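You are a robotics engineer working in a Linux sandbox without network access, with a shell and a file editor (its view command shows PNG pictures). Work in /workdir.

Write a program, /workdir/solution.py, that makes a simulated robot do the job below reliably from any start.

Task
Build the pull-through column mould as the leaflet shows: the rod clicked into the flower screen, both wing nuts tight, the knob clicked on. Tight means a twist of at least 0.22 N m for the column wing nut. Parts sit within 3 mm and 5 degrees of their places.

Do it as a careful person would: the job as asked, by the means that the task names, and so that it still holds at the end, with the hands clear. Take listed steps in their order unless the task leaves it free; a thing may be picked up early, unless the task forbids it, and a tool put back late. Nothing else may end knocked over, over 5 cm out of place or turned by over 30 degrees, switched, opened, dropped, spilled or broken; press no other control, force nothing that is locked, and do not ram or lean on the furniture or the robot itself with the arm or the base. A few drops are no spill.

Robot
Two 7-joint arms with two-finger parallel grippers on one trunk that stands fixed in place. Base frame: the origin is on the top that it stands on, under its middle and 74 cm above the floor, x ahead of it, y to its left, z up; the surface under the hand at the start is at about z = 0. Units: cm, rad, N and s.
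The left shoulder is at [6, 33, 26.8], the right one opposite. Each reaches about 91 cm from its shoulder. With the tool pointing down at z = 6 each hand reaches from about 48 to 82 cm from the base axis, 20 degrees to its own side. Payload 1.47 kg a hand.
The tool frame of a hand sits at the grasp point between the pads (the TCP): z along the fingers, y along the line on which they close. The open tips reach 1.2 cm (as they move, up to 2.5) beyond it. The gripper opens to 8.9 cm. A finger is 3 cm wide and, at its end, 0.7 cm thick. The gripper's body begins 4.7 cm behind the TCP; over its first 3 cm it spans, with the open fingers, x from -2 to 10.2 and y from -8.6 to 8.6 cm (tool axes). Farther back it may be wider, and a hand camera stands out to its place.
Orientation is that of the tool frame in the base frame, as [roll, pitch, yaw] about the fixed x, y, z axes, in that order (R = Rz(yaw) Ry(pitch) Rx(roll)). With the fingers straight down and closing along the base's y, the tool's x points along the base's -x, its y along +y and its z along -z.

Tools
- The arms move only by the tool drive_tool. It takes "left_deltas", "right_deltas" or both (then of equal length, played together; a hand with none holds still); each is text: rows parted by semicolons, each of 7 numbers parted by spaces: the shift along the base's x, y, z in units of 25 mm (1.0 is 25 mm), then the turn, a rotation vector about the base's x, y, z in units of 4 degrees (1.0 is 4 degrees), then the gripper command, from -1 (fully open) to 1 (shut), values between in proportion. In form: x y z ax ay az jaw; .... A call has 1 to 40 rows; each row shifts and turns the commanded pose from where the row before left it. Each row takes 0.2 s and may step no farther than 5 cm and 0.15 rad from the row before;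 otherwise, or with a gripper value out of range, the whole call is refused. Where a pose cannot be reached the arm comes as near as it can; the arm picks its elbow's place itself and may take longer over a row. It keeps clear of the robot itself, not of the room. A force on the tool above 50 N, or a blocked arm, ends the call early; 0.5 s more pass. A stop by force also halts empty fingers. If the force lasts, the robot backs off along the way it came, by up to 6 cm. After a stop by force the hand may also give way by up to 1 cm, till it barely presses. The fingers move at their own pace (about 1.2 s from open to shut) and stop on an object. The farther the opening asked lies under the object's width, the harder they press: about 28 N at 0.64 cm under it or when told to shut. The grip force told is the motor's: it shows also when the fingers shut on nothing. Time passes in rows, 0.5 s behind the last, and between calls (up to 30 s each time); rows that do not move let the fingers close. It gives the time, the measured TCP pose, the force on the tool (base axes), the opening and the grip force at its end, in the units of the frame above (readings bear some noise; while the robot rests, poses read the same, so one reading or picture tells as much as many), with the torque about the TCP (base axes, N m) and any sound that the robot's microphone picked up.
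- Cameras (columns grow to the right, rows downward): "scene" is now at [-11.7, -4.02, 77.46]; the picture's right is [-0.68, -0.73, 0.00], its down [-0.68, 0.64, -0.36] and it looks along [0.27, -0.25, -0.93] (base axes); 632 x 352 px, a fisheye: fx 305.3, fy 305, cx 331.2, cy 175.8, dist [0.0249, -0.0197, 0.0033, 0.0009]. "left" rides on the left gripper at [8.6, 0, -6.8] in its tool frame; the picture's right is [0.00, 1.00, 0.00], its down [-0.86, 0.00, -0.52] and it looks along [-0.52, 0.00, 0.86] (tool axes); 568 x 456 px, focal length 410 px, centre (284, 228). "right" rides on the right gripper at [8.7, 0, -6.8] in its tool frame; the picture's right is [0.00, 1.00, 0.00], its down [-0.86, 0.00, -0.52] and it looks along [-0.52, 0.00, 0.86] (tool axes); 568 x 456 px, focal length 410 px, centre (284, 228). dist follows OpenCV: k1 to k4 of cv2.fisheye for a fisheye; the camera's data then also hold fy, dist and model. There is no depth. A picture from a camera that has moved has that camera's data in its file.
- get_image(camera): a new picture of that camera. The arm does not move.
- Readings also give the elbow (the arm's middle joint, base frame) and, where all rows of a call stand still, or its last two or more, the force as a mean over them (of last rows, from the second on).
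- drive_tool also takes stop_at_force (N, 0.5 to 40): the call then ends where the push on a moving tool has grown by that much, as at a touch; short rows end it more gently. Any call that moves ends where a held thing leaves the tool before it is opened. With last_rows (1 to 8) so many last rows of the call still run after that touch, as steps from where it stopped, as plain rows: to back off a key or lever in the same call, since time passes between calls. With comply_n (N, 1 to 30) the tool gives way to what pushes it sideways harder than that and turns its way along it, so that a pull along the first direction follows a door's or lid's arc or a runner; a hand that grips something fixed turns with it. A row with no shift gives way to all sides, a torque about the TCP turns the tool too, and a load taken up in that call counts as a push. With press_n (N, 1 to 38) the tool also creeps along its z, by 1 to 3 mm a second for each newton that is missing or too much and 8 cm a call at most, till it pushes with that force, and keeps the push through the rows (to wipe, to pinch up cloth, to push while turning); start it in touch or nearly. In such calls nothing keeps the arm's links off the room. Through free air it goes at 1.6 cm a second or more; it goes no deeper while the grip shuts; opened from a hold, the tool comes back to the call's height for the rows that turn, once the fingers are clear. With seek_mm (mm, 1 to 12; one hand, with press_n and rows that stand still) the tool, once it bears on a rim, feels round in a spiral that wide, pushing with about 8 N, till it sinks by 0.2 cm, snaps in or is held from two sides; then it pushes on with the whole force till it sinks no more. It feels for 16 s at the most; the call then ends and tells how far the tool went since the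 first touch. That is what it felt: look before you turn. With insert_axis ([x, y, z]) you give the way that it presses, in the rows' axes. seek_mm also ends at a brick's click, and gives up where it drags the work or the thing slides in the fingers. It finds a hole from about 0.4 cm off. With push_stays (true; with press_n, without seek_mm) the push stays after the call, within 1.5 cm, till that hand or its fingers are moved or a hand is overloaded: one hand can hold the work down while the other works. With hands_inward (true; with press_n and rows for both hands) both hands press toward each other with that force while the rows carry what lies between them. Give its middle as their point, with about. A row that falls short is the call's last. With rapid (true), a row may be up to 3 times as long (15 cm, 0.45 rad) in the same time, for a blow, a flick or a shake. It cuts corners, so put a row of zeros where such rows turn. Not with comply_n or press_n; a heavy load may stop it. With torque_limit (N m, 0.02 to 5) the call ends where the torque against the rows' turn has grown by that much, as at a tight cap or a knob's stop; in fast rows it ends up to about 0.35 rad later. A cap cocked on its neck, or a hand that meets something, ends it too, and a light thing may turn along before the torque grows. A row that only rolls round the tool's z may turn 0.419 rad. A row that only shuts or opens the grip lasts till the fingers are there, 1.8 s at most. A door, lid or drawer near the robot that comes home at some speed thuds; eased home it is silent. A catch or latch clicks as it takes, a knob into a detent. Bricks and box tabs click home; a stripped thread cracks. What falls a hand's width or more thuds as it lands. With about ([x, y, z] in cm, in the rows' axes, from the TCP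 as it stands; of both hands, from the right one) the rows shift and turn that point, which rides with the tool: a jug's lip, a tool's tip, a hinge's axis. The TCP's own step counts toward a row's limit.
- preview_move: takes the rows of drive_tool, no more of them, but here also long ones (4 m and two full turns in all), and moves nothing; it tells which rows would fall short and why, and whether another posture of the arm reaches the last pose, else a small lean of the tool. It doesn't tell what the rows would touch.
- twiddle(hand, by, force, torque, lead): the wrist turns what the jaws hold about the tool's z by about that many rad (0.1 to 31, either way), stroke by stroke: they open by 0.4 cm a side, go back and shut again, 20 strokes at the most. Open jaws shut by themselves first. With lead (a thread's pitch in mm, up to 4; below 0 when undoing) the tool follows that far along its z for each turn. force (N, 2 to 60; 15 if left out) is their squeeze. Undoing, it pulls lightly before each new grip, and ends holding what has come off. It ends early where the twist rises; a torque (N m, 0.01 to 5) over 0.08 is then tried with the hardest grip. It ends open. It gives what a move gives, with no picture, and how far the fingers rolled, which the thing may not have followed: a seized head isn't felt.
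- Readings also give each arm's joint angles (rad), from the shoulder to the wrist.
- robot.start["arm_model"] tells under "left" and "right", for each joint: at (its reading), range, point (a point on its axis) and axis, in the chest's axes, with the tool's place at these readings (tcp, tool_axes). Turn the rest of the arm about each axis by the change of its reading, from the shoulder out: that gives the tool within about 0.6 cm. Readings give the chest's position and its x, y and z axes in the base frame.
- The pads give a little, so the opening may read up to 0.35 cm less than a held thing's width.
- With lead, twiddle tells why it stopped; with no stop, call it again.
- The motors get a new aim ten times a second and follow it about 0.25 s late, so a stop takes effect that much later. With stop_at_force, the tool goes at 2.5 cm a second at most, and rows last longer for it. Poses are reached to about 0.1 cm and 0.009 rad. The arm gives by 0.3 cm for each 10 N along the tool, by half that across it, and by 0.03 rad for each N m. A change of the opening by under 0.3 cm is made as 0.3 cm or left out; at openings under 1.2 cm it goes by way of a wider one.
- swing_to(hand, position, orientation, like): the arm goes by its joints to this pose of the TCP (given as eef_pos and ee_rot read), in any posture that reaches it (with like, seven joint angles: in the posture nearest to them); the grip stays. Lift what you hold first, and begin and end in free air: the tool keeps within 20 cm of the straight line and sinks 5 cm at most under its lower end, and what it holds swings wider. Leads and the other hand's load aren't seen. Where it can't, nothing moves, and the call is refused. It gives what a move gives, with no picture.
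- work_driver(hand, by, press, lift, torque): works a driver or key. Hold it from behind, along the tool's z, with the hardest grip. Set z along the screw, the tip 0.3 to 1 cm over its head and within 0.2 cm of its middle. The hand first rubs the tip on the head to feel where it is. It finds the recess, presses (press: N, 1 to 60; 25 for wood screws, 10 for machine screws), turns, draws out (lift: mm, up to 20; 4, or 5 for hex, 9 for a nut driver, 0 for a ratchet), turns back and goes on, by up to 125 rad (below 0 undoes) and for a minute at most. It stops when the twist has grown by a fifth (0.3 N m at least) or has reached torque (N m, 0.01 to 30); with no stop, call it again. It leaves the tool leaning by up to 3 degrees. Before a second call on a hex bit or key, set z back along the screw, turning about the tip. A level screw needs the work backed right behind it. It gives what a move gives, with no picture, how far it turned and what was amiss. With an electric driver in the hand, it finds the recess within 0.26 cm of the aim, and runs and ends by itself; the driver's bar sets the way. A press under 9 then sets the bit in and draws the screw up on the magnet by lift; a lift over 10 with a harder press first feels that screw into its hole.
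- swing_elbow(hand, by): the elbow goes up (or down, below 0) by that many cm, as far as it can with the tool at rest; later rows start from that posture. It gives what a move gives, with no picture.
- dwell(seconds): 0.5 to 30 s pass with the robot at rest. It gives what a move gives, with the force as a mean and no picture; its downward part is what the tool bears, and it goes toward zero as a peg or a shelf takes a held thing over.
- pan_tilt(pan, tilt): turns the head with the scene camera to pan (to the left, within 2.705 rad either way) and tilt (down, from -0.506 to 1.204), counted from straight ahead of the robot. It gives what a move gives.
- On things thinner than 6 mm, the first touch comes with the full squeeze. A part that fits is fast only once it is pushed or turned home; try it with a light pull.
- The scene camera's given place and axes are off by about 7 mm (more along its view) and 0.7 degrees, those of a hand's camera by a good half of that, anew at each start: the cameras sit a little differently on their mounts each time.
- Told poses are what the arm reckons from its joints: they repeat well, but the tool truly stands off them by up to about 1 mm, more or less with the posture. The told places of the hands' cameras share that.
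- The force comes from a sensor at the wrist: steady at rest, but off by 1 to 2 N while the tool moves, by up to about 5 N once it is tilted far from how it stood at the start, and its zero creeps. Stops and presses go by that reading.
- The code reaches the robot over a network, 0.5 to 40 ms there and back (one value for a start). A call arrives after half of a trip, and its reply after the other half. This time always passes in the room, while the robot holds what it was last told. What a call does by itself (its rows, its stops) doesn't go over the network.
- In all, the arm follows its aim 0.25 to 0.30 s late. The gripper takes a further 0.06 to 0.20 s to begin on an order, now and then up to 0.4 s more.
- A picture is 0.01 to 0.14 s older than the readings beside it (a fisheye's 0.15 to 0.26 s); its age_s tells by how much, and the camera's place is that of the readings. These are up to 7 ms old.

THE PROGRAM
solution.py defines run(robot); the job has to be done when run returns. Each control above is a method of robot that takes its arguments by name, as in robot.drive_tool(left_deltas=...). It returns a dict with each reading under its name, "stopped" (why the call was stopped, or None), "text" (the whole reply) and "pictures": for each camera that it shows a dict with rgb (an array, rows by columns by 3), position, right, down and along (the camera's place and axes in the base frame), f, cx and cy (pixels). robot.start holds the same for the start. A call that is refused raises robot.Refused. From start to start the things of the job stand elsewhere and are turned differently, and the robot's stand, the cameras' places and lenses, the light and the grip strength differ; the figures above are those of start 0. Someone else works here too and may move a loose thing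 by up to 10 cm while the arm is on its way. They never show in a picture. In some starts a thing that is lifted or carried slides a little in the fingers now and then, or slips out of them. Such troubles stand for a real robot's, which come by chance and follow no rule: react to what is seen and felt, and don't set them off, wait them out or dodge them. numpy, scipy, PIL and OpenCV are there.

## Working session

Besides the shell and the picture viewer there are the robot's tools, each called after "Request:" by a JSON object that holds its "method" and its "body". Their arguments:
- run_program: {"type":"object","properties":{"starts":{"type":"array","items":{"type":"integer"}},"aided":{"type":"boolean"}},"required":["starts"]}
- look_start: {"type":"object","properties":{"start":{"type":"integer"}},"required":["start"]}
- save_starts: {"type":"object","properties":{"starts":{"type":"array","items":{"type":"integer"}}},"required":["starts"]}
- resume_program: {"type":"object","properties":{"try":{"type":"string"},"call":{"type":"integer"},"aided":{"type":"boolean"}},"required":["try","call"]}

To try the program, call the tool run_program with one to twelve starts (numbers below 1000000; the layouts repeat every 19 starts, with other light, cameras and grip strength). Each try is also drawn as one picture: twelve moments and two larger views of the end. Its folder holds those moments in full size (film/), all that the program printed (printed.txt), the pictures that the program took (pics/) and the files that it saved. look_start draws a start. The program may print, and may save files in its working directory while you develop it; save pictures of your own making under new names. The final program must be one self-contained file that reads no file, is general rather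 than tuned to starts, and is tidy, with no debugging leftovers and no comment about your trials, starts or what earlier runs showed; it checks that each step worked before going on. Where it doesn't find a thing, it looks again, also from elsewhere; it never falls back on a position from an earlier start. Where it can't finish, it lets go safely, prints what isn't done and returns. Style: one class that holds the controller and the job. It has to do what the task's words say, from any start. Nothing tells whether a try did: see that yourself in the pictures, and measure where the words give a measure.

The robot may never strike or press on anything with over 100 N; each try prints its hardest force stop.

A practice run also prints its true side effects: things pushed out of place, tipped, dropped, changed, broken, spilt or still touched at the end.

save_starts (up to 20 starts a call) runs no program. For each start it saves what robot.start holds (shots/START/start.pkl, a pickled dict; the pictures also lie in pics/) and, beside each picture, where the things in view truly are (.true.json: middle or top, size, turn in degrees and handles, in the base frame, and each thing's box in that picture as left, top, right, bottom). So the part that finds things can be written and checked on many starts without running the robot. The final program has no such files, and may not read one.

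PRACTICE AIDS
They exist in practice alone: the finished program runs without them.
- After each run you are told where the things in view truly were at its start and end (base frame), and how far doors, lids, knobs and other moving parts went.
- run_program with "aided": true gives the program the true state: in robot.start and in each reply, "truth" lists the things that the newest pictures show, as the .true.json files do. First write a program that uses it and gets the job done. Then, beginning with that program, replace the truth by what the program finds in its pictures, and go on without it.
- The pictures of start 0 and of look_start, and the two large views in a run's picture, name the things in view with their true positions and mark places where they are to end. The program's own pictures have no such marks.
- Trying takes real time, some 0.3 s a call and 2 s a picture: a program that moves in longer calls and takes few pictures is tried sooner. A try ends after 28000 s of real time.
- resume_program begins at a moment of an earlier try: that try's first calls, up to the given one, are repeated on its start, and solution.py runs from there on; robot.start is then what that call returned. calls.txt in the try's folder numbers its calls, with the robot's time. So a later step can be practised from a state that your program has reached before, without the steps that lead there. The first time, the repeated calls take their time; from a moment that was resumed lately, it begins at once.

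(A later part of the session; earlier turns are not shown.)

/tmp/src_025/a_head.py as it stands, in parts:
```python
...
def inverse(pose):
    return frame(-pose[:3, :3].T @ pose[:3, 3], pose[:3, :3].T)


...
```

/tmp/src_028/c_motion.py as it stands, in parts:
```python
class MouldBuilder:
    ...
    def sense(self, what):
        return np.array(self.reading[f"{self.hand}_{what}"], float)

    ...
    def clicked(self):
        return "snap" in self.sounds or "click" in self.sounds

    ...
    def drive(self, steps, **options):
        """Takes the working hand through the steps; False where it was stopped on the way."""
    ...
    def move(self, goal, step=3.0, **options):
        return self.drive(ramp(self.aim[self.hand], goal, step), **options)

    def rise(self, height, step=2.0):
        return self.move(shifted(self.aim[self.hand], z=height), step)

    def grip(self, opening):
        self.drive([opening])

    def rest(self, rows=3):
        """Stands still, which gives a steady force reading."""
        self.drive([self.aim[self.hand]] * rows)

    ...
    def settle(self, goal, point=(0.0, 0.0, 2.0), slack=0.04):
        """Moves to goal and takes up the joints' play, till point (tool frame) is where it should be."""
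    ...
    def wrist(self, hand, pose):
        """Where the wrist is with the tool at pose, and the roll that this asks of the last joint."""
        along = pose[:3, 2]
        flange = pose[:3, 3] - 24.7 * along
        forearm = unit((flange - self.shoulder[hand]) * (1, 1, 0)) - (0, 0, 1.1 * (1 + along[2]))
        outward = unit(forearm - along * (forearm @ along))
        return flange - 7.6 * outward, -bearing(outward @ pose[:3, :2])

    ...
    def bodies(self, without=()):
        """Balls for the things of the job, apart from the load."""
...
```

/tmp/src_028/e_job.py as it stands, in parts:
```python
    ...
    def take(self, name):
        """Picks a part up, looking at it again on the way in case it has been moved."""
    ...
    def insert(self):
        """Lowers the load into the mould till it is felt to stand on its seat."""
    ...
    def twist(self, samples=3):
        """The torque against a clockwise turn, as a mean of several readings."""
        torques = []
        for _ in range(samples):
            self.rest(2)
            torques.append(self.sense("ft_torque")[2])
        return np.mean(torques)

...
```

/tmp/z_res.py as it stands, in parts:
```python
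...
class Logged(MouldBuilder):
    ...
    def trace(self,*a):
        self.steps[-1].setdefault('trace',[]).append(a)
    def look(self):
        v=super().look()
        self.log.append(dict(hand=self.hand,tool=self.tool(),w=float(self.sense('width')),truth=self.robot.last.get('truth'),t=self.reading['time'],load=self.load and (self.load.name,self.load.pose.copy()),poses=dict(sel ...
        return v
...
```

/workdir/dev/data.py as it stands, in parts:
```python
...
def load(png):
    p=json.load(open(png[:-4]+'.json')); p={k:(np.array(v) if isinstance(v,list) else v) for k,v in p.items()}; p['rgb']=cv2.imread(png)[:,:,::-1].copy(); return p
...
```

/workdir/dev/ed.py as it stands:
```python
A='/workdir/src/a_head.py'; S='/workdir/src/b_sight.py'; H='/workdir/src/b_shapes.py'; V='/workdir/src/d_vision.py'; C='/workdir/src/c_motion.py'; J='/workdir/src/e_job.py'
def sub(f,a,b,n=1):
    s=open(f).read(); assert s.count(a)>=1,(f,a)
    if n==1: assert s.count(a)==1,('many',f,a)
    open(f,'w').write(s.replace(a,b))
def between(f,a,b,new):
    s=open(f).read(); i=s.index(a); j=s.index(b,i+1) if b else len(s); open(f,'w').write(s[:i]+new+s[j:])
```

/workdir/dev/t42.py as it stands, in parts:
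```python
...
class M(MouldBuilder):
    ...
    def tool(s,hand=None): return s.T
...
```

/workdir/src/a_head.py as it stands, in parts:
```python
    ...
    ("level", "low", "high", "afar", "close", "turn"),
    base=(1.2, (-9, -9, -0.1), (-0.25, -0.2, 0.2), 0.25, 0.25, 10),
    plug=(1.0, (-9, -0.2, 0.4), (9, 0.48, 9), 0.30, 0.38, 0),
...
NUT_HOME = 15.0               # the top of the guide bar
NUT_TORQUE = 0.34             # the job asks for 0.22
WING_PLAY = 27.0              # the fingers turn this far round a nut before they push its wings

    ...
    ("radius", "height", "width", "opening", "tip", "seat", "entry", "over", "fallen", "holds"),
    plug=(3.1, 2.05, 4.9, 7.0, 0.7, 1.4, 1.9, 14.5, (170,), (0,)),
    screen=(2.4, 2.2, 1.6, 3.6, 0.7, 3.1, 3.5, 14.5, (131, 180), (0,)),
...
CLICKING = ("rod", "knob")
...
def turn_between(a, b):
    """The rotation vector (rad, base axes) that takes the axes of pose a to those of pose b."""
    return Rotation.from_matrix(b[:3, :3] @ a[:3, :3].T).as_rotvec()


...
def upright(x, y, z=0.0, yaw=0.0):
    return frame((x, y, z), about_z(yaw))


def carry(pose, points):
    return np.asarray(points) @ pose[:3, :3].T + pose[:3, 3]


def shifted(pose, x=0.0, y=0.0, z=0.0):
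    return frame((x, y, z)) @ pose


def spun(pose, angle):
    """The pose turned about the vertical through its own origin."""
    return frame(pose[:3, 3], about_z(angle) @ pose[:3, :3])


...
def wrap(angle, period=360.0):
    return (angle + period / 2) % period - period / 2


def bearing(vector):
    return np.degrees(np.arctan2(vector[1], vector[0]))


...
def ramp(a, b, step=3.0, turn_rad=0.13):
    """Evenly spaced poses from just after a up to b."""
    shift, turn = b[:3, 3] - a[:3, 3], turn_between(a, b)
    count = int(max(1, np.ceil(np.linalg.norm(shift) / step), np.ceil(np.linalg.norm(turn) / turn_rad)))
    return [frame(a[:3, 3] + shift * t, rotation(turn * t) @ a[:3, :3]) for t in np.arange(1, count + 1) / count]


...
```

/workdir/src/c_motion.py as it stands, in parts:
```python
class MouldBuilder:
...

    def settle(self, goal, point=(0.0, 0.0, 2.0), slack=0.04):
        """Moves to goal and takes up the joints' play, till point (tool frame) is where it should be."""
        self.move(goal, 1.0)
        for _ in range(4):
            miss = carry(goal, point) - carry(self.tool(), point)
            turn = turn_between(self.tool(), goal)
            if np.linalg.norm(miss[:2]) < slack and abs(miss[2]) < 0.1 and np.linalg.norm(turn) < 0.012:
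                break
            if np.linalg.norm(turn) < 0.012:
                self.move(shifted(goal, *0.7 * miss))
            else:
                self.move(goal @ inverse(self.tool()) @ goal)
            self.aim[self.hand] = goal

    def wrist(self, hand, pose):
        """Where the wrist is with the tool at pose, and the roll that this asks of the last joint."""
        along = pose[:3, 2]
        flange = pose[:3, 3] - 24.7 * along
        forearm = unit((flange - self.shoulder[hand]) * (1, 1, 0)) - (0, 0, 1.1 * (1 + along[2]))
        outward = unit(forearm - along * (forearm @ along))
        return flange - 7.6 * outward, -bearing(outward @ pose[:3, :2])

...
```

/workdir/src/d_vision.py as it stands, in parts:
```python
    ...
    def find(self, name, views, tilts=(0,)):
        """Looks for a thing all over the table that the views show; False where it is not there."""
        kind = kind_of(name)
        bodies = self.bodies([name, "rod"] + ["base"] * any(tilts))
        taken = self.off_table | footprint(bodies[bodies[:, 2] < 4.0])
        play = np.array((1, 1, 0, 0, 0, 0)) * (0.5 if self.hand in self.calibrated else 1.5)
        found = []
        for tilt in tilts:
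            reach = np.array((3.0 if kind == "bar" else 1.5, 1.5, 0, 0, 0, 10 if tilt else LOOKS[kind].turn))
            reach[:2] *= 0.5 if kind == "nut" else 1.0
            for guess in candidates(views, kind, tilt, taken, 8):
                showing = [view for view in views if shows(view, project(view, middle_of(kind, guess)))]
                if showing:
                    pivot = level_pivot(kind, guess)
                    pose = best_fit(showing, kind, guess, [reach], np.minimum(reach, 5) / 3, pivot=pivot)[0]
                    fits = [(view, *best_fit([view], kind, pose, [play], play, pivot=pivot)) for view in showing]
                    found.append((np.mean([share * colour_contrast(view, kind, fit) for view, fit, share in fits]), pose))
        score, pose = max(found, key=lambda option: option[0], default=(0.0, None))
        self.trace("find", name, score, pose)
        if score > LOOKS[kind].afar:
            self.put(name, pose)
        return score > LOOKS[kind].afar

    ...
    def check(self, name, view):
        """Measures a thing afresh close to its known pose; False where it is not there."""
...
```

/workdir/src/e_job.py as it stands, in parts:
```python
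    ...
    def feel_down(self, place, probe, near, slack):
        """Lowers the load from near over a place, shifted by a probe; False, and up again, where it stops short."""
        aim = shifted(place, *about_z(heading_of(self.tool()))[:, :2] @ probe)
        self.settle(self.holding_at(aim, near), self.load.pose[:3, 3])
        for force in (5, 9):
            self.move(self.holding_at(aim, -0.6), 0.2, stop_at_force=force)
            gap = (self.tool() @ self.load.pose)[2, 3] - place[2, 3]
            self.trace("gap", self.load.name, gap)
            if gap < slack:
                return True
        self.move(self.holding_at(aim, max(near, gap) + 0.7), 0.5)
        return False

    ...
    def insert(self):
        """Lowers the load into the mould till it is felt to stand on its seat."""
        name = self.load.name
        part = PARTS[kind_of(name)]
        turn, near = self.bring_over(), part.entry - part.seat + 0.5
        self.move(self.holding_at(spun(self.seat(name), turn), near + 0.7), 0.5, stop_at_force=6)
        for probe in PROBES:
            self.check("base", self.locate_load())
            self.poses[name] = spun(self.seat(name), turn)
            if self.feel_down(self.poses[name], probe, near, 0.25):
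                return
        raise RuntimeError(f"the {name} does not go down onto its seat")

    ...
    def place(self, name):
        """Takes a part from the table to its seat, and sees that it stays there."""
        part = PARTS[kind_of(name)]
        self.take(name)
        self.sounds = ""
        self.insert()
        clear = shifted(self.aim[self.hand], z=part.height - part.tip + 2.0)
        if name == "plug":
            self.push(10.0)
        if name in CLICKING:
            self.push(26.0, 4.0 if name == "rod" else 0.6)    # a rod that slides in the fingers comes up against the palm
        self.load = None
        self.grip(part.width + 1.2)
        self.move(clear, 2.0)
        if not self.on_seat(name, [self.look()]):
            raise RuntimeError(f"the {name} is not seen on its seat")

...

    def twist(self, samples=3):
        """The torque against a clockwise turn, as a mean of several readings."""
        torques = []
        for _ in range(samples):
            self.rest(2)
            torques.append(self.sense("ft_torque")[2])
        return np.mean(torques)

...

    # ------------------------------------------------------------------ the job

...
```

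```bash
cd /workdir && cat src/b_sight.py; cat dev/z_log.py dev/mkres.py; cat /tmp/b5.py
```

```text
def camera_pose(picture):
    axes = Rotation.from_matrix(np.c_[picture["right"], picture["down"], picture["along"]]).as_matrix()
    return frame(picture["position"], axes)


def nudge(change):
    """The pose that six numbers stand for: a shift, then a rotation vector in degrees."""
    return frame(change[:3], rotation(np.radians(change[3:])))


def picture_features(rgb):
    """Tones (log brightness, warmth and magenta) and edges (the squared slope, as a complex number)."""
    soft = cv2.GaussianBlur(rgb.astype(np.float32), (0, 0), 0.8)
    mixer = np.float32([(1 / 3, 1 / 3, 1 / 3), (1, 0, -1), (0.5, -1, 0.5)]).T
    mixed = soft @ mixer
    level = cv2.GaussianBlur(mixed[..., 0], (0, 0), 6.0) + 20.0
    slope = (cv2.Sobel(mixed, -1, 1, 0) + 1j * cv2.Sobel(mixed, -1, 0, 1)) / (8 * level[..., None])
    return np.log(soft + 8.0) @ mixer, (slope ** 2).sum(-1)


def project(view, points):
    """Where points (base frame) show in a view, as column + row * 1j."""
    x, y, z = np.moveaxis(carry(inverse(view.told @ view.mount), points), -1, 0)
    return view.centre + view.focal * (x + 1j * y) / np.maximum(z, 1e-3)


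def inside(view, pixels, margin=2):
    rows, columns = view.edges.shape
    return (np.minimum(pixels.real, columns - 1 - pixels.real) > margin) & (np.minimum(pixels.imag, rows - 1 - pixels.imag) > margin)


def lookup(image, pixels):
    rows = np.clip(pixels.imag + 0.5, 0, image.shape[0] - 1).astype(int)
    return image[rows, np.clip(pixels.real + 0.5, 0, image.shape[1] - 1).astype(int)]


def shows(view, pixels):
    """Which pixels lie in a view and clear of the fingers."""
    return inside(view, pixels) & ~lookup(view.blind, pixels)


def hidden(points, eye, covers):
    """Which points the covers (pairs of kind and pose) hide from the eye."""
    result = np.zeros(len(points), bool)
    for kind, pose in covers:
        local = carry(inverse(pose), points)
        sight = carry(inverse(pose), eye) - local
        for walls in SHAPES[kind].walls:
            rate = sight @ walls[:, :3].T + 1e-9
            crossing = -(local @ walls[:, :3].T + walls[:, 3] + 0.02) / rate
            result |= np.where(rate < 0, crossing, 0).max(1, initial=0) < np.where(rate > 0, crossing, 1).min(1, initial=1)
    return result


def outline(view, kind, pose, covers=()):
    """The edge points of a thing that show in a view, with their pixels and the direction across each edge."""
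    model, eye = SHAPES[kind], (view.told @ view.mount)[:3, 3]
    facing = np.einsum("nfi,ni->nf", model.normals, carry(inverse(pose), eye) - model.points) > 0
    shown = (facing[:, 0] != facing[:, 1]) | (model.sharp & (facing[:, 0] | model.clear))
    points = carry(pose, model.points[shown])
    pixels = project(view, points)
    along = project(view, points + 0.01 * model.tangents[shown] @ pose[:3, :3].T) - pixels
    shown = inside(view, pixels) & ~hidden(points, eye, [(kind, pose), *covers])
    return points[shown], pixels[shown], 1j * np.exp(1j * np.angle(along[shown]))


def pixel_rates(view, points, pivot):
    """How the pixels of points move with each of the six numbers of a nudge about the pivot."""
    local = carry(inverse(pivot), points)
    return 100 * np.stack([project(view, carry(pivot @ nudge(0.01 * e), local)) - project(view, points) for e in np.eye(6)], 1)


def edge_directions(view, blur):
    """The edges of a view with the strong ones cut down to size one, spread over blur pixels."""
    even = view.edges / (np.abs(view.edges) + FAINT_EDGE ** 2)
    return cv2.GaussianBlur(even.real, (0, 0), blur) + 1j * cv2.GaussianBlur(even.imag, (0, 0), blur)


def match(views, kind, pose, reach, covers=(), pivot=np.eye(4)):
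    """Tries nudges of a pose, up to reach either way, and gives the pose whose edges show best."""
    reach = np.array(reach, float)
    count = (25, 25, 13, 7, 5, 3)[np.count_nonzero(reach) - 1]
    for _ in range(5):
        tries = np.array(list(product(*[np.linspace(-r, r, count) if r else [0.0] for r in reach])))
        scores, finest = -1e-3 * np.abs(tries).sum(1), np.inf
        for view in views:
            points, pixels, across = outline(view, kind, pose, [*view.covers, *covers])
            if len(points) > 5:
                few = slice(None, None, len(points) // 200 + 1)
                rates = pixel_rates(view, points[few], pose @ pivot)
                step = np.max(np.abs(rates).mean(0) * reach) * 2 / (count - 1)
                seen = lookup(edge_directions(view, max(0.7, 0.4 * step)), pixels[few] + tries @ rates.T)
                scores += (seen / across[few] ** 2).real.mean(1) * len(points)
                finest = min(finest, step)
        pose = pose @ pivot @ nudge(tries[scores.argmax()]) @ inverse(pivot)
        reach *= min(0.6, 4 / (count - 1))
        if finest < 2.0:
            break
    return pose


def edge_offsets(view, kind, pose, covers):
    """For each edge point of a thing: the direction across, how far the picture's edge lies off, how clear it is."""
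    points, pixels, across = outline(view, kind, pose, covers)
    steps = np.linspace(-3.5, 3.5, 15)
    line = pixels[:, None] + steps * across[:, None]
    seen = ndimage.map_coordinates(view.edges, [line.imag, line.real], order=1) / across[:, None] ** 2
    strength = np.sqrt(np.maximum(seen.real - np.abs(seen.imag), 0))
    before, at, after = strength[:, :-2], strength[:, 1:-1], strength[:, 2:]
    peaks = (at >= before) & (at > after)
    offsets = steps[1:-1] + peaks * 0.25 * (before - after) / (before - 2 * at + after - 1e-9)
    clarity = peaks * at ** 2 / (at ** 2 + FAINT_EDGE ** 2)
    best = np.arange(len(points)), (clarity * np.exp(-(offsets / 3) ** 2)).argmax(1)
    return points, across, offsets[best], clarity[best]


def solve(rates, offsets, clarity, spread, so_far=0.0):
    """The change that best explains the offsets, with outliers discounted and the whole change held to its spread."""
    change, rates = np.zeros(len(spread)), rates * spread
    for tolerance in (2.0, 1.5, 1.0, 0.7, 0.7):
        weights = 0.1 * clarity / (1 + ((offsets - rates @ change) / tolerance) ** 2) ** 2
        change = np.linalg.solve(rates.T * weights @ rates + np.eye(len(spread)),
                                 rates.T @ (weights * offsets) - so_far / np.maximum(spread, 1e-9))
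    return change * spread


def refine(views, kind, pose, spread, covers=(), pivot=np.eye(4)):
    """Fits a pose to the edges close by; also gives the share of the thing's edges that were found."""
    total = np.zeros(6)
    for _ in range(4):
        rows = []
        for view in views:
            points, across, offsets, clarity = edge_offsets(view, kind, pose, [*view.covers, *covers])
            rows.append(np.c_[(pixel_rates(view, points, pose @ pivot) / across[:, None]).real, offsets, clarity])
        rows = np.vstack(rows)
        change = solve(rows[:, :6], rows[:, 6], rows[:, 7], np.array(spread, float), total)
        pose, total = pose @ pivot @ nudge(change) @ inverse(pivot), total + change
    return pose, np.sum(rows[:, 7] * (np.abs(rows[:, 6]) < 1.5)) / (len(rows) + 10)


def best_fit(views, kind, guess, reaches, spread, covers=(), pivot=np.eye(4)):
    """The pose and edge share from the best of several searches; a later, wider one has to do clearly better."""
    best = None
    for reach in reaches:
        fit = refine(views, kind, match(views, kind, guess, reach, covers, pivot), spread, covers, pivot)
        if best is None or fit[1] > best[1] + 0.05:
            best = fit
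    return best


def silhouette(view, things):
    """The pixels that things (pairs of kind and pose) take up in a view."""
    mask = np.zeros(view.edges.shape, np.uint8)
    for kind, pose in things:
        for body in SHAPES[kind].bodies:
            pixels = project(view, carry(pose, body))
            cv2.fillConvexPoly(mask, cv2.convexHull(np.c_[pixels.real, pixels.imag].clip(-2e4, 2e4).round().astype(np.int32)), 1)
    return mask > 0


def morph(mask, operation, radius):
    disc = cv2.getStructuringElement(cv2.MORPH_ELLIPSE, (2 * int(radius) + 1,) * 2)
    return cv2.morphologyEx(np.uint8(mask), operation, disc) > 0


def wide_areas(mask, size):
    return cv2.morphologyEx(np.uint8(mask), cv2.MORPH_OPEN, np.ones((size, size))) > 0


def make_view(picture, mount, tool, opening):
    """A hand camera's picture made ready for measuring; mount leads from its told pose to its true one."""
    tones, edges = picture_features(picture["rgb"])
    fingers = [("finger", tool @ frame((0, side * opening / 2, tip_reach(opening)), about_z(90 - 90 * side)))
               for side in (1, -1)]
    view = SimpleNamespace(told=camera_pose(picture), mount=mount, focal=picture["f"], tones=tones, edges=edges,
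                           centre=complex(picture["cx"] - 0.5, picture["cy"] - 0.5), covers=fingers)
    view.blind = morph(silhouette(view, fingers), cv2.MORPH_DILATE, 4)
    return view


def wood_tone(views):
    """The tone of the table, which fills most of what the views show of the work area."""
    tones = []
    for view in views:
        pixels = project(view, TABLE[70:200:4, 90:390:4])
        tones.append(lookup(view.tones, pixels)[shows(view, pixels)])
    return np.median(np.vstack(tones), 0)


def balance(view, wood):
    """Counts a view's tones from that of the wood, and marks the pixels of the bare table."""
    view.tones = view.tones - wood
    wooden = morph((np.abs(view.tones) < (0.7, 0.15, 0.1)).all(-1), cv2.MORPH_OPEN, 5)
    patches = cv2.connectedComponents(np.uint8(wooden))[1]
    view.bare = wooden & (np.bincount(patches.ravel()) > 8000)[patches]


def coloured(view, kind):
    """The pixels that have the colour of a kind of thing."""
    return ((view.tones > LOOKS[kind].low) & (view.tones < LOOKS[kind].high)).all(-1) & ~view.bare


def colour_contrast(view, kind, pose):
    """How much more of a thing than of its surroundings has its colour."""
    body = silhouette(view, [(kind, pose)])
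    rim = (cv2.dilate(np.uint8(body), np.ones((21, 21))) > 0) & ~body
    colour = coloured(view, kind)
    return sum(sign * colour[area & ~view.blind].sum() / ((area & ~view.blind).sum() + 20)
               for sign, area in ((1, body), (-1, rim)))


def table_map(views, masks, height):
    """For each cell of the table, the share of the views that see it in which its pixel is in the mask."""
    votes, seen = 0.0, 1e-6
    for view, mask in zip(views, masks):
        pixels = project(view, TABLE + (0, 0, height))
        shown = shows(view, pixels)
        votes, seen = votes + (shown & lookup(mask, pixels)), seen + shown
    return np.float32(votes / seen)


def footprint(balls):
    """The cells of the table that lie under balls."""
    cells = np.zeros(TABLE.shape[:2], np.uint8)
    for row, column, _, radius in np.round((balls - (*TABLE[0, 0], -0.5)) / CELL).astype(int).tolist():
        cv2.circle(cells, (column, row), radius, 1, -1)
    return cells > 0


def leaflet_balls(wide):
    """Balls for the leaflets, which stand like tents wherever a wide area ends the bare table ahead."""
    ahead = cv2.erode(np.uint8(wide), np.ones((1, 9))) * (TABLE[..., 0] > 35)
    balls = []
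    for column in range(0, TABLE.shape[1], 6):
        if ahead[:, column].any() and np.mean(wide[56:164, column]) < 0.5:
            x, y, _ = TABLE[ahead[:, column].argmax() - 2, column]
            balls += [(x + LEAFLET_FOOT + side * max(0.0, LEAFLET_FOOT * (1 - z / LEAFLET_TOP) - 2.15), y, z, 2.2)
                      for z in range(0, 25, 3) for side in (-1, 1)]
    return np.reshape(balls, (-1, 4))


def candidates(views, kind, tilt, taken, count):
    """Poses at which a patch on the table has the colour and the size of a kind of thing so tilted, best first."""
    level = middle_of(kind, resting(kind, about_x(tilt)))[2] if tilt else LOOKS[kind].level
    share = table_map(views, [coloured(view, kind) for view in views], level)
    yaws = range(0, 180, 5 if kind == "rod" else 10) if LOOKS[kind].turn or tilt else (0,)
    attitudes, fits = [about_z(yaw) @ about_x(tilt) for yaw in yaws], []
    for axes in attitudes:
        patch = np.zeros((95, 95), np.uint8)
        for body in SHAPES[kind].bodies:
            corners = carry(resting(kind, axes), body)[:, 1::-1] / CELL + 47
            cv2.fillConvexPoly(patch, cv2.convexHull(corners.round().astype(np.int32)), 1)
        rim = cv2.dilate(patch, np.ones((11, 11))) - cv2.dilate(patch, np.ones((3, 3)))
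        fits.append(cv2.filter2D(share, -1, patch / patch.sum() - rim / rim.sum()))
    best, poses = np.max(fits, 0) * ~taken, []
    while len(poses) < count and best.max() > 0.15:
        cell = np.unravel_index(best.argmax(), best.shape)
        poses.append(resting(kind, attitudes[np.argmax([fit[cell] for fit in fits])], TABLE[cell]))
        best *= np.linalg.norm(TABLE - TABLE[cell], axis=-1) > 3.0
    return poses


def cover_colour(views, gains, kind, pose):
    """Moves a thing freely till its silhouettes take in the most of the gains, which are one image for each view."""
    pivot = level_pivot(kind, pose)

    def moved(change):
        return pose @ pivot @ nudge(change * (1, 1, 1, 20, 20, 20)) @ inverse(pivot)

    def loss(change):
        return -sum(gain[silhouette(view, [(kind, moved(change))])].sum() for view, gain in zip(views, gains))

    found = optimize.minimize(loss, np.zeros(6), method="Nelder-Mead", bounds=[(-4, 4)] * 6,
                              options={"initial_simplex": np.eye(7, 6, -1), "maxfev": 200})
    return moved(found.x), -found.fun


def free_fit(views, kind, pose, covers):
    """Fits a part in any attitude near a pose, first to its colour and then to as many edges as it can explain."""
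    gains = [np.where(coloured(view, kind), 1.0, -0.5) * ~view.blind for view in views]
    guesses = [resting(kind, about_z(bearing(pose[:3, 0]) + turn) @ about_x(tilt), middle_of(kind, pose))
               for tilt in (0, *PARTS[kind].fallen) for turn in range(0, 360 if tilt else 180, 45 if kind == "knob" else 90)]
    rough = [cover_colour(views, gains, kind, guess) for guess in guesses]
    enough = 0.7 * max(gain for _, gain in rough)
    swing = 30 / max(3.0, np.ptp(corners_of(kind, np.eye(4)), axis=0).max())
    fits = []
    for guess in [pose] + [guess for guess, gain in rough if gain > enough]:
        fit, share = best_fit(views, kind, guess, [(0.2, 0.2, 0.4, swing, swing, swing)], (0.3, 0.3, 0.5, 5, 5, 5),
                              covers, level_pivot(kind, guess))
        edges = sum(len(outline(view, kind, fit, view.covers + covers)[0]) for view in views)
        fits.append(((share - 0.25) * edges, fit, share))
    return max(fits, key=lambda fit: fit[0])[1:]


def warmth(views, point):
    pixels = [project(view, point) for view in views]
    return sum(lookup(view.tones, pixel)[1] for view, pixel in zip(views, pixels) if shows(view, pixel))


def slid_rod(view, pose):
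    """The rod's pose, moved along itself till the end of its brass foot is where a view shows it."""
    heights = np.arange(-3.0, 8.0, 0.1)
    side = 0.39 * unit(carry(inverse(pose), view.told[:3, 3])[:2])
    tones = lookup(view.tones, project(view, carry(pose, [(*side, height) for height in heights])))
    step = ndimage.correlate1d(tones[:, 1], -np.sign(np.arange(-15, 16)) / 15)
    return pose @ frame((0, 0, heights[step.argmax()] - ROD_BRASS)) if step.max() > 0.3 else pose



import pickle, time, traceback
class Logged(MouldBuilder):
    log=[]; steps=[]
    def note(self,r):
        super().note(r); h=self.hand
        self.steps.append(dict(t=r['time'],hand=h,tool=self.tool(),aim=self.aim[h],load=self.load and self.load.name,w=r[h+'_width'],g=r[h+'_gripper_force'],F=r[h+'_force'],T=r[h+'_ft_torque'],q=r[h+'_joint angles'],truth=r.get('truth'),heard=r.get('heard'),stopped=r['stopped'],call=self.robot.calls))
        if r.get('heard') and 'snap' not in r['heard']: print('HEARD',r['heard'],r['time'])
    def trace(self,*a):
        self.steps[-1].setdefault('trace',[]).append(a)
    def look(self):
        v=super().look()
        self.log.append(dict(hand=self.hand,tool=self.tool(),w=float(self.sense('width')),truth=self.robot.last.get('truth'),t=self.reading['time'],load=self.load and (self.load.name,self.load.pose.copy()),poses=dict(self.poses),step=len(self.steps)-1,call=self.robot.calls))
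        return v
    def fit(self,name):
        self.states.append((self.robot.calls,name,pickle.dumps({k:v for k,v in vars(self).items() if k not in('robot','reading','states')})))
        super().fit(name)
class Counted:
    def __init__(s,r): s.r=r; s.calls=0; s.start=r.start; s.Refused=r.Refused
    def __getattr__(s,n):
        def f(**k):
            s.calls+=1; s.last=getattr(s.r,n)(**k); return s.last
        return f
def run(robot):
    m=Logged(Counted(robot)); m.states=[]; t=time.time()
    try: m.build()
    except Exception as e: print(traceback.format_exc()[-400:])
    pickle.dump((m.log,m.steps,m.mount,m.wood,m.states),open('log.pkl','wb')); print('done',len(m.fitted),round(time.time()-t))
# mkres.py RUN STEPNAME bodyfile : builds solution.py that resumes with the state saved before that step
import sys,pickle,base64,zlib,os
sys.path.insert(0,'/workdir')
states=pickle.load(open(f'/workdir/runs/{sys.argv[1]}/log.pkl','rb'))[4]
call,name,blob=[s for s in states if s[1]==sys.argv[2]][0]
log=open('/workdir/dev/z_log.py').read().split('def run(')[0]
open('/tmp/z_res.py','w').write(log+open(sys.argv[3]).read()+f'''
import base64,zlib
def run(robot):
    m=Logged.__new__(Logged); vars(m).update(pickle.loads(zlib.decompress(base64.b64decode({base64.b64encode(zlib.compress(blob))!r}))))
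    m.robot=Counted(robot); m.reading=robot.start; m.states=[]; m.aim={{h:m.tool(h) for h in HANDS}}
    robot.start.setdefault('arm_model',{pickle.load(open("/workdir/shots/0/start.pkl","rb"))["arm_model"]!r})
    try: m.rest(1); body(m)
    except Exception: print(traceback.format_exc()[-600:])
    pickle.dump((m.log,m.steps,m.mount,m.wood,m.states),open('log.pkl','wb'))
''')
os.system('/workdir/dev/build.sh /tmp/z_res.py'); print('call',call)
def nut(m):
    o=min((o for o in m.reading['truth'] if 'nut' in o['name']),key=lambda o:np.linalg.norm(o['centre'][:2]-m.tool()[:2,3])); return o
def base(m): return [o['yaw'] for o in m.reading['truth'] if 'mould base' in o['name']][0]
def turn(m,steps,press,y0,floor):
    for st in steps:
        felt,aim=m.sense('force'),m.aim[m.hand]
        sink=np.clip(0.025*(felt[2]-press),-0.25 if m.tool()[2,3]>floor else 0,0.1)
        m.move(shifted(spun(aim,-st),*np.clip(0.01*felt[:2],-.06,.06),sink)); T=[];F=[]
        for _ in range(5): m.rest(2); T.append(m.sense('ft_torque')[2]); F.append(m.sense('force'))
        print(round(wrap(y0-nut(m)['yaw']+base(m))),np.mean(T).round(2),np.std(T).round(2),np.mean(F,0).round(0),base(m),m.tool()[2,3].round(2),m.sense('width'),m.sounds)
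def body(m):
    m.place('first nut'); y0=nut(m)['yaw']-base(m); middle=m.run_down('first nut')
    m.sounds=''; m.grip(4.8)
    pose=shifted(middle,z=-0.1)
    m.settle(spun(pose,wrap(nut(m)['yaw']-bearing(pose[:3,0])-30,180)+30)); m.grip(0.0)
    turn(m,[12]*2,8,y0,17.0); turn(m,[4]*12,22,y0,17.0)
```

```bash
cd /workdir && python3 -c "
import pickle
s=pickle.load(open('shots/0/start.pkl','rb'))
print(s['arm_model']['right']['range'])
"; cat dev/t45.py dev/t36.py; ls runs | tail -30; cat dev/traces.py
```

```text
[[-3.05433, 3.05433], [-2.02458, 2.05949], [-3.05433, 3.05433], [-0.05236, 3.15905], [-3.05433, 3.05433], [-1.65806, 3.10669], [-3.05433, 3.05433]]
from v1 import *
np.set_printoptions(precision=2,suppress=True,linewidth=200)
im=np.full((700,1400,3),255,np.uint8)
def P(k,a,t): return (int(k*700+150+a*5),int(620-t*900))
for k in (0,1):
    for t in np.arange(0,.7,.1): cv2.line(im,P(k,-25,t),P(k,100,t),(210,210,210)); cv2.putText(im,f'{t:.1f}',P(k,-30,t),0,.4,(0,0,0))
    for a in range(-20,101,20): cv2.line(im,P(k,a,-.05),P(k,a,.65),(210,210,210)); cv2.putText(im,f'{a}',P(k,a,-.07),0,.4,(0,0,0))
rng=np.random.default_rng(0)
for r in sorted(sum([glob.glob(f'/workdir/runs/{p}*') for p in sys.argv[1:]],[])):
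    r=r.split('/')[-1]
    try: log,steps,mount,wood,states=new_log(r)
    except Exception: continue
    ends=[i for i,s in enumerate(steps) for t in s.get('trace',[]) if t[0]=='tight'][:2]
    begs=[i for i,s in enumerate(steps) for t in s.get('trace',[]) if t[0]=='strokes'][:2]
    for k,(b,e) in enumerate(zip(begs,ends)):
        xy=steps[e]['tool'][:2,3]
        def yaw(s):
            n=[o for o in s['truth'] if o['name']==TRUE['nut'] and np.linalg.norm(o['centre'][:2]-xy)<2][0]; B=[o for o in s['truth'] if o['name']==TRUE['base']][0]
            return n['yaw']-B['yaw']
        g=[i for i,s in enumerate(steps[:b]) for t in s.get('trace',[]) if t[0]=='gap'][-1]
        y0=yaw(steps[g]); D={}
        for s in steps[b+3:e+1]:
            if s['w']<1.9: D.setdefault(round(bearing(s['aim'][:3,0]),1),[]).append((wrap(y0-yaw(s)),s['T'][2]))
        pts=[np.mean(v,0) for v in D.values()]
        col=tuple(int(c) for c in rng.integers(0,200,3))
        cv2.polylines(im,[np.array([P(k,*p) for p in pts])],False,col,1,cv2.LINE_AA); cv2.putText(im,r[9:],P(k,*pts[-1]),0,.35,col)
        bar=[o for o in steps[e]['truth'] if o['name']==TRUE['bar']][0]
        if pts[-1][0]>50: print(r,k,pts[-1],bar)
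save([im])
from v1 import *
np.set_printoptions(precision=2,suppress=True)
import sys
r,t0,t1=sys.argv[1],float(sys.argv[2]),float(sys.argv[3])
log,steps,mount,wood,states=new_log(r)
last=None
for i,s in enumerate(steps[:-1]):
    if t0<s['t']<t1 and not np.allclose(s['aim'],steps[i+1]['aim']):
        print(s['t'],s['tool'][:3,3],round(bearing(s['tool'][:3,0]),1),s['w'],s['F'],s['T'][2],[(o['centre'][:2],o['yaw']) for o in s['truth'] if o['name'] in (TRUE['base'],) or (o['name']==TRUE['nut'] and np.linalg.norm(o['centre'][:2]-s['tool'][:2,3])<3)])
025_start1
025_start12
025_start5
026_start0
027_start0
027_start1
027_start14
027_start2
027_start5
027_start7
028_start10
028_start11
028_start17
028_start50
028_start51
028_start52
028_start53
028_start54
028_start55
028_start56
028_start8
028_start9
029_start53
030_start53
031_start53
032_start53
033_start53
034_start53
035_start53
036_start53
import pickle,numpy as np,sys,glob
sys.path.insert(0,'/workdir')
for pat in sys.argv[1:]:
  for r in sorted(glob.glob(f'/workdir/runs/{pat}*')):
    try: steps=pickle.load(open(f'{r}/log.pkl','rb'))[1]
    except Exception: continue
    out=[]
    for s in steps:
        for t in s.get('trace',[]):
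            k=t[0]
            if k=='grip': out.append(f"\n  {t[1]} {s['hand'][0]}{tuple(map(float,t[2]))}{'R' if t[3] else ''} t{s['t']:.0f}")
            elif k=='check': out.append(f"{t[1][:2]}{t[2]*100:.0f}")
            elif k=='held': out.append(f"h{t[2]*100:.0f}")
            elif k=='gap': out.append(f"gap{t[2]:.2f}")
            elif k=='tight': out.append(f"tight{t[1]:.0f}/{t[2]:.2f}")
            elif k=='strokes': out.append(f"str{t[1]}")
            elif k=='push': out.append(f"push{s['F'][2]:.0f}")
            elif k=='seat': out.append(f"[{t[2]} {t[1][:2]}{t[3]*100:.0f}/{t[4]:.1f}]")
            elif k=='examine': out.append(f"X{t[2]*100:.0f}/{np.degrees(np.arccos(min(1,t[3][2,2]))):.0f}")
            elif k=='find': out.append(f"F{t[1][:2]}{t[2]*100:.0f}")
    print(r.split('/')[-1],*[o.replace('.0,',',').replace('.0)',')').replace(', ',',') for o in out])
```

```bash
cd /workdir && cp -r src /tmp/src_036 && cat > /tmp/p1.py <<'EOF'
import sys; sys.path.insert(0,'/workdir/dev')
from ed import *
sub(A,'''NUT_TORQUE = 0.34             # the job asks for 0.22
''','''NUT_TORQUE = (0.34, 1.0)      # the least and the most; the job asks for 0.22, and the nut also rubs on the bar
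NUT_PRESS = 19.0              # keeps the base from turning with a nut
''')
sub(A,'plug=(3.1, 2.05, 4.9, 7.0, 0.7,','plug=(3.1, 2.05, 4.9, 7.0, 0.55,')
sub(A,'base=(1.2, (-9, -9, -0.1), (-0.25, -0.2, 0.2), 0.25, 0.25, 10)','base=(1.2, (-9, -9, -0.1), (-0.25, -0.2, 0.2), 0.25, 0.32, 10)')
between(C,'    def settle(','    def wrist(','''    def settle(self, goal, point=(0.0, 0.0, 2.0), slack=0.04):
        """Moves to goal and takes up the joints' play, till point (tool frame) is where it should be or touches."""
        aim = goal
        for _ in range(5):
            if not self.move(aim, 1.0, stop_at_force=8):
                break
            self.aim[self.hand] = goal
            miss = carry(goal, point) - carry(self.tool(), point)
            level = np.linalg.norm(turn_between(self.tool(), goal)) < 0.012
            if level and np.linalg.norm(miss[:2]) < slack and abs(miss[2]) < 0.1:
                break
            aim = shifted(goal, *0.7 * miss) if level else goal @ inverse(self.tool()) @ goal

''')
sub(J,'''            if gap < slack:
                return True''','''            if gap < slack or self.clicked():
                return True''')
sub(J,'''        self.take(name)
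        self.sounds = ""
''','''        self.sounds = ""
        self.take(name)
''')
sub(J,'probe, near, 0.25):','probe, near, 0.6 if name in CLICKING else 0.25):')
between(J,'    def twist(','    # ------------------------------------------------------------------ the job','''    def twist(self, samples):
        """The torque against a clockwise turn, as a mean of several readings."""
        torques = []
        for _ in range(samples):
            self.rest(2)
            torques.append(self.sense("ft_torque")[2])
        return np.mean(torques)

    def turn_on(self, most):
        """Grips a snug nut and turns it on in small steps, bearing down on it; gives the turn and the torque."""
        zero, bias = self.twist(4), self.sense("force")
        self.grip(0.0)
        hub, torque, turned = self.sense("width"), 0.0, 0.0
        while turned < most and torque < NUT_TORQUE[1] and self.sense("width") < hub + 0.2:    # a tight nut spreads the fingers
            felt = self.sense("force") - bias
            sink = np.clip(0.025 * (felt[2] - min(NUT_PRESS, 4.0 + 30.0 * torque)), -0.25, 0.1)
            step = 8.0 if torque < 0.1 and turned < WING_PLAY else 4.0
            self.move(shifted(spun(self.aim[self.hand], -step), *np.clip(0.01 * felt[:2], -0.06, 0.06), sink))
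            turned += step
            torque = self.twist(3) - zero
            if torque > NUT_TORQUE[0]:
                most = min(most, turned + 55.0)    # by then the nut is home, unless the base turns along
        self.trace('tight', turned, torque)
        aim = self.aim[self.hand]
        self.move(shifted(spun(aim, 8.0), z=self.tool()[2, 3] - aim[2, 3]))
        self.grip(4.8)
        return turned, torque

    def tighten(self, name, middle):
        """Turns a snug nut on till it is felt to be tight, and sees that it is down on the bar."""
        for _ in range(4):
            at = wrap(bearing(self.tool()[:3, 0]) - bearing(middle[:3, 0]))
            wings = wrap(at + WING_PLAY - 45, 180) + 45
            self.drive([4.8] + ramp(self.aim[self.hand], spun(middle, at)) + [spun(middle, turn) for turn in np.linspace(at, wings, 12)])
            self.poses[name] = upright(*middle[:2, 3], NUT_HOME, bearing(middle[:3, 0]) + wings)
            self.settle(shifted(spun(middle, wings), z=-0.1))
            turned, torque = self.turn_on(wings + 125)
            self.poses[name] = spun(self.poses[name], WING_PLAY - turned)
            self.rise(3.0)
            self.check("base", self.look())
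            middle[:2, 3] = self.poses[name][:2, 3]
            if torque > NUT_TORQUE[0] and turned < wings + 125:
                return
        raise RuntimeError(f"the {name} does not come tight on the bar")

''')
sub(V,'''        bodies = self.bodies([name, "rod"] + ["base"] * any(tilts))
''','''        bodies = self.bodies([name, "rod"] + ["base"] * any(tilts) + self.fitted * (name == "base"))
''')
EOF
python3 /tmp/p1.py; cat dev/t43.py dev/t44.py; cat dev/v1.py
```

```text
from v1 import *
np.set_printoptions(precision=2,suppress=True,linewidth=200)
E=[];F=[]
for n,r in enumerate(sorted(glob.glob('/workdir/runs/02[278]*'))):
    if n%2!=int(sys.argv[1]): continue
    r=r.split('/')[-1]
    try: log,steps,mount,wood,states=new_log(r)
    except Exception: continue
    for s in steps:
        for t in s.get('trace',[]):
            if t[0]=='tight' and t[1]>70: print(r,s['t'],t)
    cnt=0
    for l in log:
        if 'bar' not in l['poses'] or l['poses']['bar'][2,3]<13 or l['load']: continue
        for name,x in (('first nut',6),('second nut',-6)):
            seat=l['poses']['base']@upright(x,0,15.3)
            far=l['tool'][2,3]>35
            if apart(seat,l['tool'])>(14 if far else 7) or (far and cnt>5): continue
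            v=mk(l,mount[l['hand']],wood[l['hand']])
            if not shows(v,project(v,seat[:3,3])): continue
            cnt+=far
            o=[o for o in l['truth'] if o['name']==TRUE['nut'] and np.linalg.norm(o['centre']-seat[:3,3])<2]
            play=np.array((0.3,0.3,0.6,0,0,90))
            guess=upright(*seat[:3,3],bearing(l['poses'][name][:3,0]))
            fit,share=best_fit([v],'nut',guess,[0.3*play,play],np.minimum(play,9)/3,[(kind_of(k),p) for k,p in l['poses'].items() if k!=name])
            if o: F.append((far,share,fit[2,3]+1-o[0]['centre'][2],wrap(bearing(fit[:3,0])-o[0]['yaw'],180),o[0]['centre'][2]))
            else: E.append((far,share))
pickle.dump((E,F),open(f'/tmp/ef{sys.argv[1]}.pkl','wb'))
import pickle,numpy as np
np.set_printoptions(precision=2,suppress=True,linewidth=200)
a,b=[pickle.load(open(f'/tmp/ef{i}.pkl','rb')) for i in (0,1)]
E=np.array(a[0]+b[0]);F=np.array(a[1]+b[1])
for far in (0,1):
    print('far',far,'empty',np.sort(E[E[:,0]==far,1])[::-1][:20],len(E[E[:,0]==far])); f=F[F[:,0]==far]; print('full',np.sort(f[:,1])[:14],len(f)); print(f[(np.abs(f[:,2])>0.3)|(np.abs(f[:,3])>10)][:10])
import sys; sys.path.insert(0,'/workdir/dev')
from data import *
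from solution import *
from vis import save
def truths(ls,kind):
    T={tuple(o['centre']):o for l in ls for o in l['truth'] if o['name']==TRUE[kind]}
    h={'base':17,'rest':3.5}.get(kind) or PARTS[kind].height
    return [upright(*o['centre'][:2],o['foot_top_z'][0] if o['tilt']<1 else o['centre'][2]-h/2,o['yaw']) for o in T.values()]
def truth(l,kind,near=None):
    return min(truths([l],kind),key=lambda p:np.linalg.norm((p-(l['tool'] if near is None else near))[:3,3]),default=None)
def mk(l,mount,wood=None):
    p=load(l['file']); v=make_view(p,mount,l['tool'],l['w']); v.rgb=p['rgb']
    if wood is not None: balance(v,wood)
    return v
def draw(view,items,half=None,size=450,gain=1.25,text=''):
    pts=[outline(view,k,p,c)[1] for k,p,c in items]; a=pts[0] if len(pts[0]) else np.array([284+228j])
    u,v=(a.real.min()+a.real.max())/2,(a.imag.min()+a.imag.max())/2; half=half or max(np.ptp(a.real),np.ptp(a.imag))*.58+4; k=size/2/half
    im=cv2.warpAffine(np.clip(view.rgb[...,::-1]*gain,0,255).astype(np.uint8),np.array([[-k,0,size/2+u*k],[0,-k,size/2+v*k]]),(size,size),flags=cv2.INTER_CUBIC)
    for a,col in zip(pts,[(0,255,255),(255,255,0),(255,0,255)]*9):
        for z in a: cv2.circle(im,(int((size/2-(z.real-u)*k)*16),int((size/2-(z.imag-v)*k)*16)),12,col,-1,cv2.LINE_AA,4)
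    cv2.putText(im,text,(3,14),0,.45,(0,255,0),1,cv2.LINE_AA)
    return im
def cals():
    c=pickle.load(open('/tmp/cal0.pkl','rb')); c.update(pickle.load(open('/tmp/cal1.pkl','rb'))); return c
def new_log(run):
    log,steps,mount,wood,states=pickle.load(open(f'/workdir/runs/{run}/log.pkl','rb'))
    fs=sorted((f for f in glob.glob(f'/workdir/runs/{run}/pics/*.png') if '/000_' not in f),key=lambda f:int(f.split('/')[-1].split('_')[0]))
    assert len(fs)==len(log),(len(fs),len(log))
    for l,f in zip(log,fs): l['file']=f
    return log,steps,mount,wood,states
def drops():
    for r in sorted(glob.glob('/workdir/runs/023*')):
        r=r.split('/')[-1]; log,steps,mount,wood,states=new_log(r)
        for name in dict.fromkeys(l['drop'] for l in log if 'drop' in l):
            L=[l for l in log if l.get('drop')==name]; k=kind_of(name)
            c=[o for l in L[2:] for o in l['truth'] if o['name']==TRUE[k]]
            if not c: continue
            o=min(c,key=lambda o:np.linalg.norm(o['centre'][:2]-L[2]['tool'][:2,3]))
            if o['centre'][2]>0: yield SimpleNamespace(run=r,name=name,kind=k,L=L,o=o,state=pickle.loads(states[-1][2]),views=lambda L=L,mount=mount,wood=wood:[mk(l,mount['right'],wood['right']) for l in L])
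def crop(v,p,half,size=230,text='',items=()):
    z=project(v,np.array(p)); k=size/2/half; u,w=z.real,z.imag
    im=cv2.warpAffine(np.clip(v.rgb[...,::-1]*1.2,0,255).astype(np.uint8),np.array([[-k,0,size/2+u*k],[0,-k,size/2+w*k]]),(size,size),flags=cv2.INTER_CUBIC)
    for kind,pose in items:
        for z in outline(v,kind,pose,v.covers)[1]: cv2.circle(im,(int((size/2-(z.real-u)*k)*16),int((size/2-(z.imag-w)*k)*16)),6,(0,255,255),-1,cv2.LINE_AA,4)
    cv2.putText(im,text,(3,12),0,.4,(255,255,0),1,cv2.LINE_AA); return im
```

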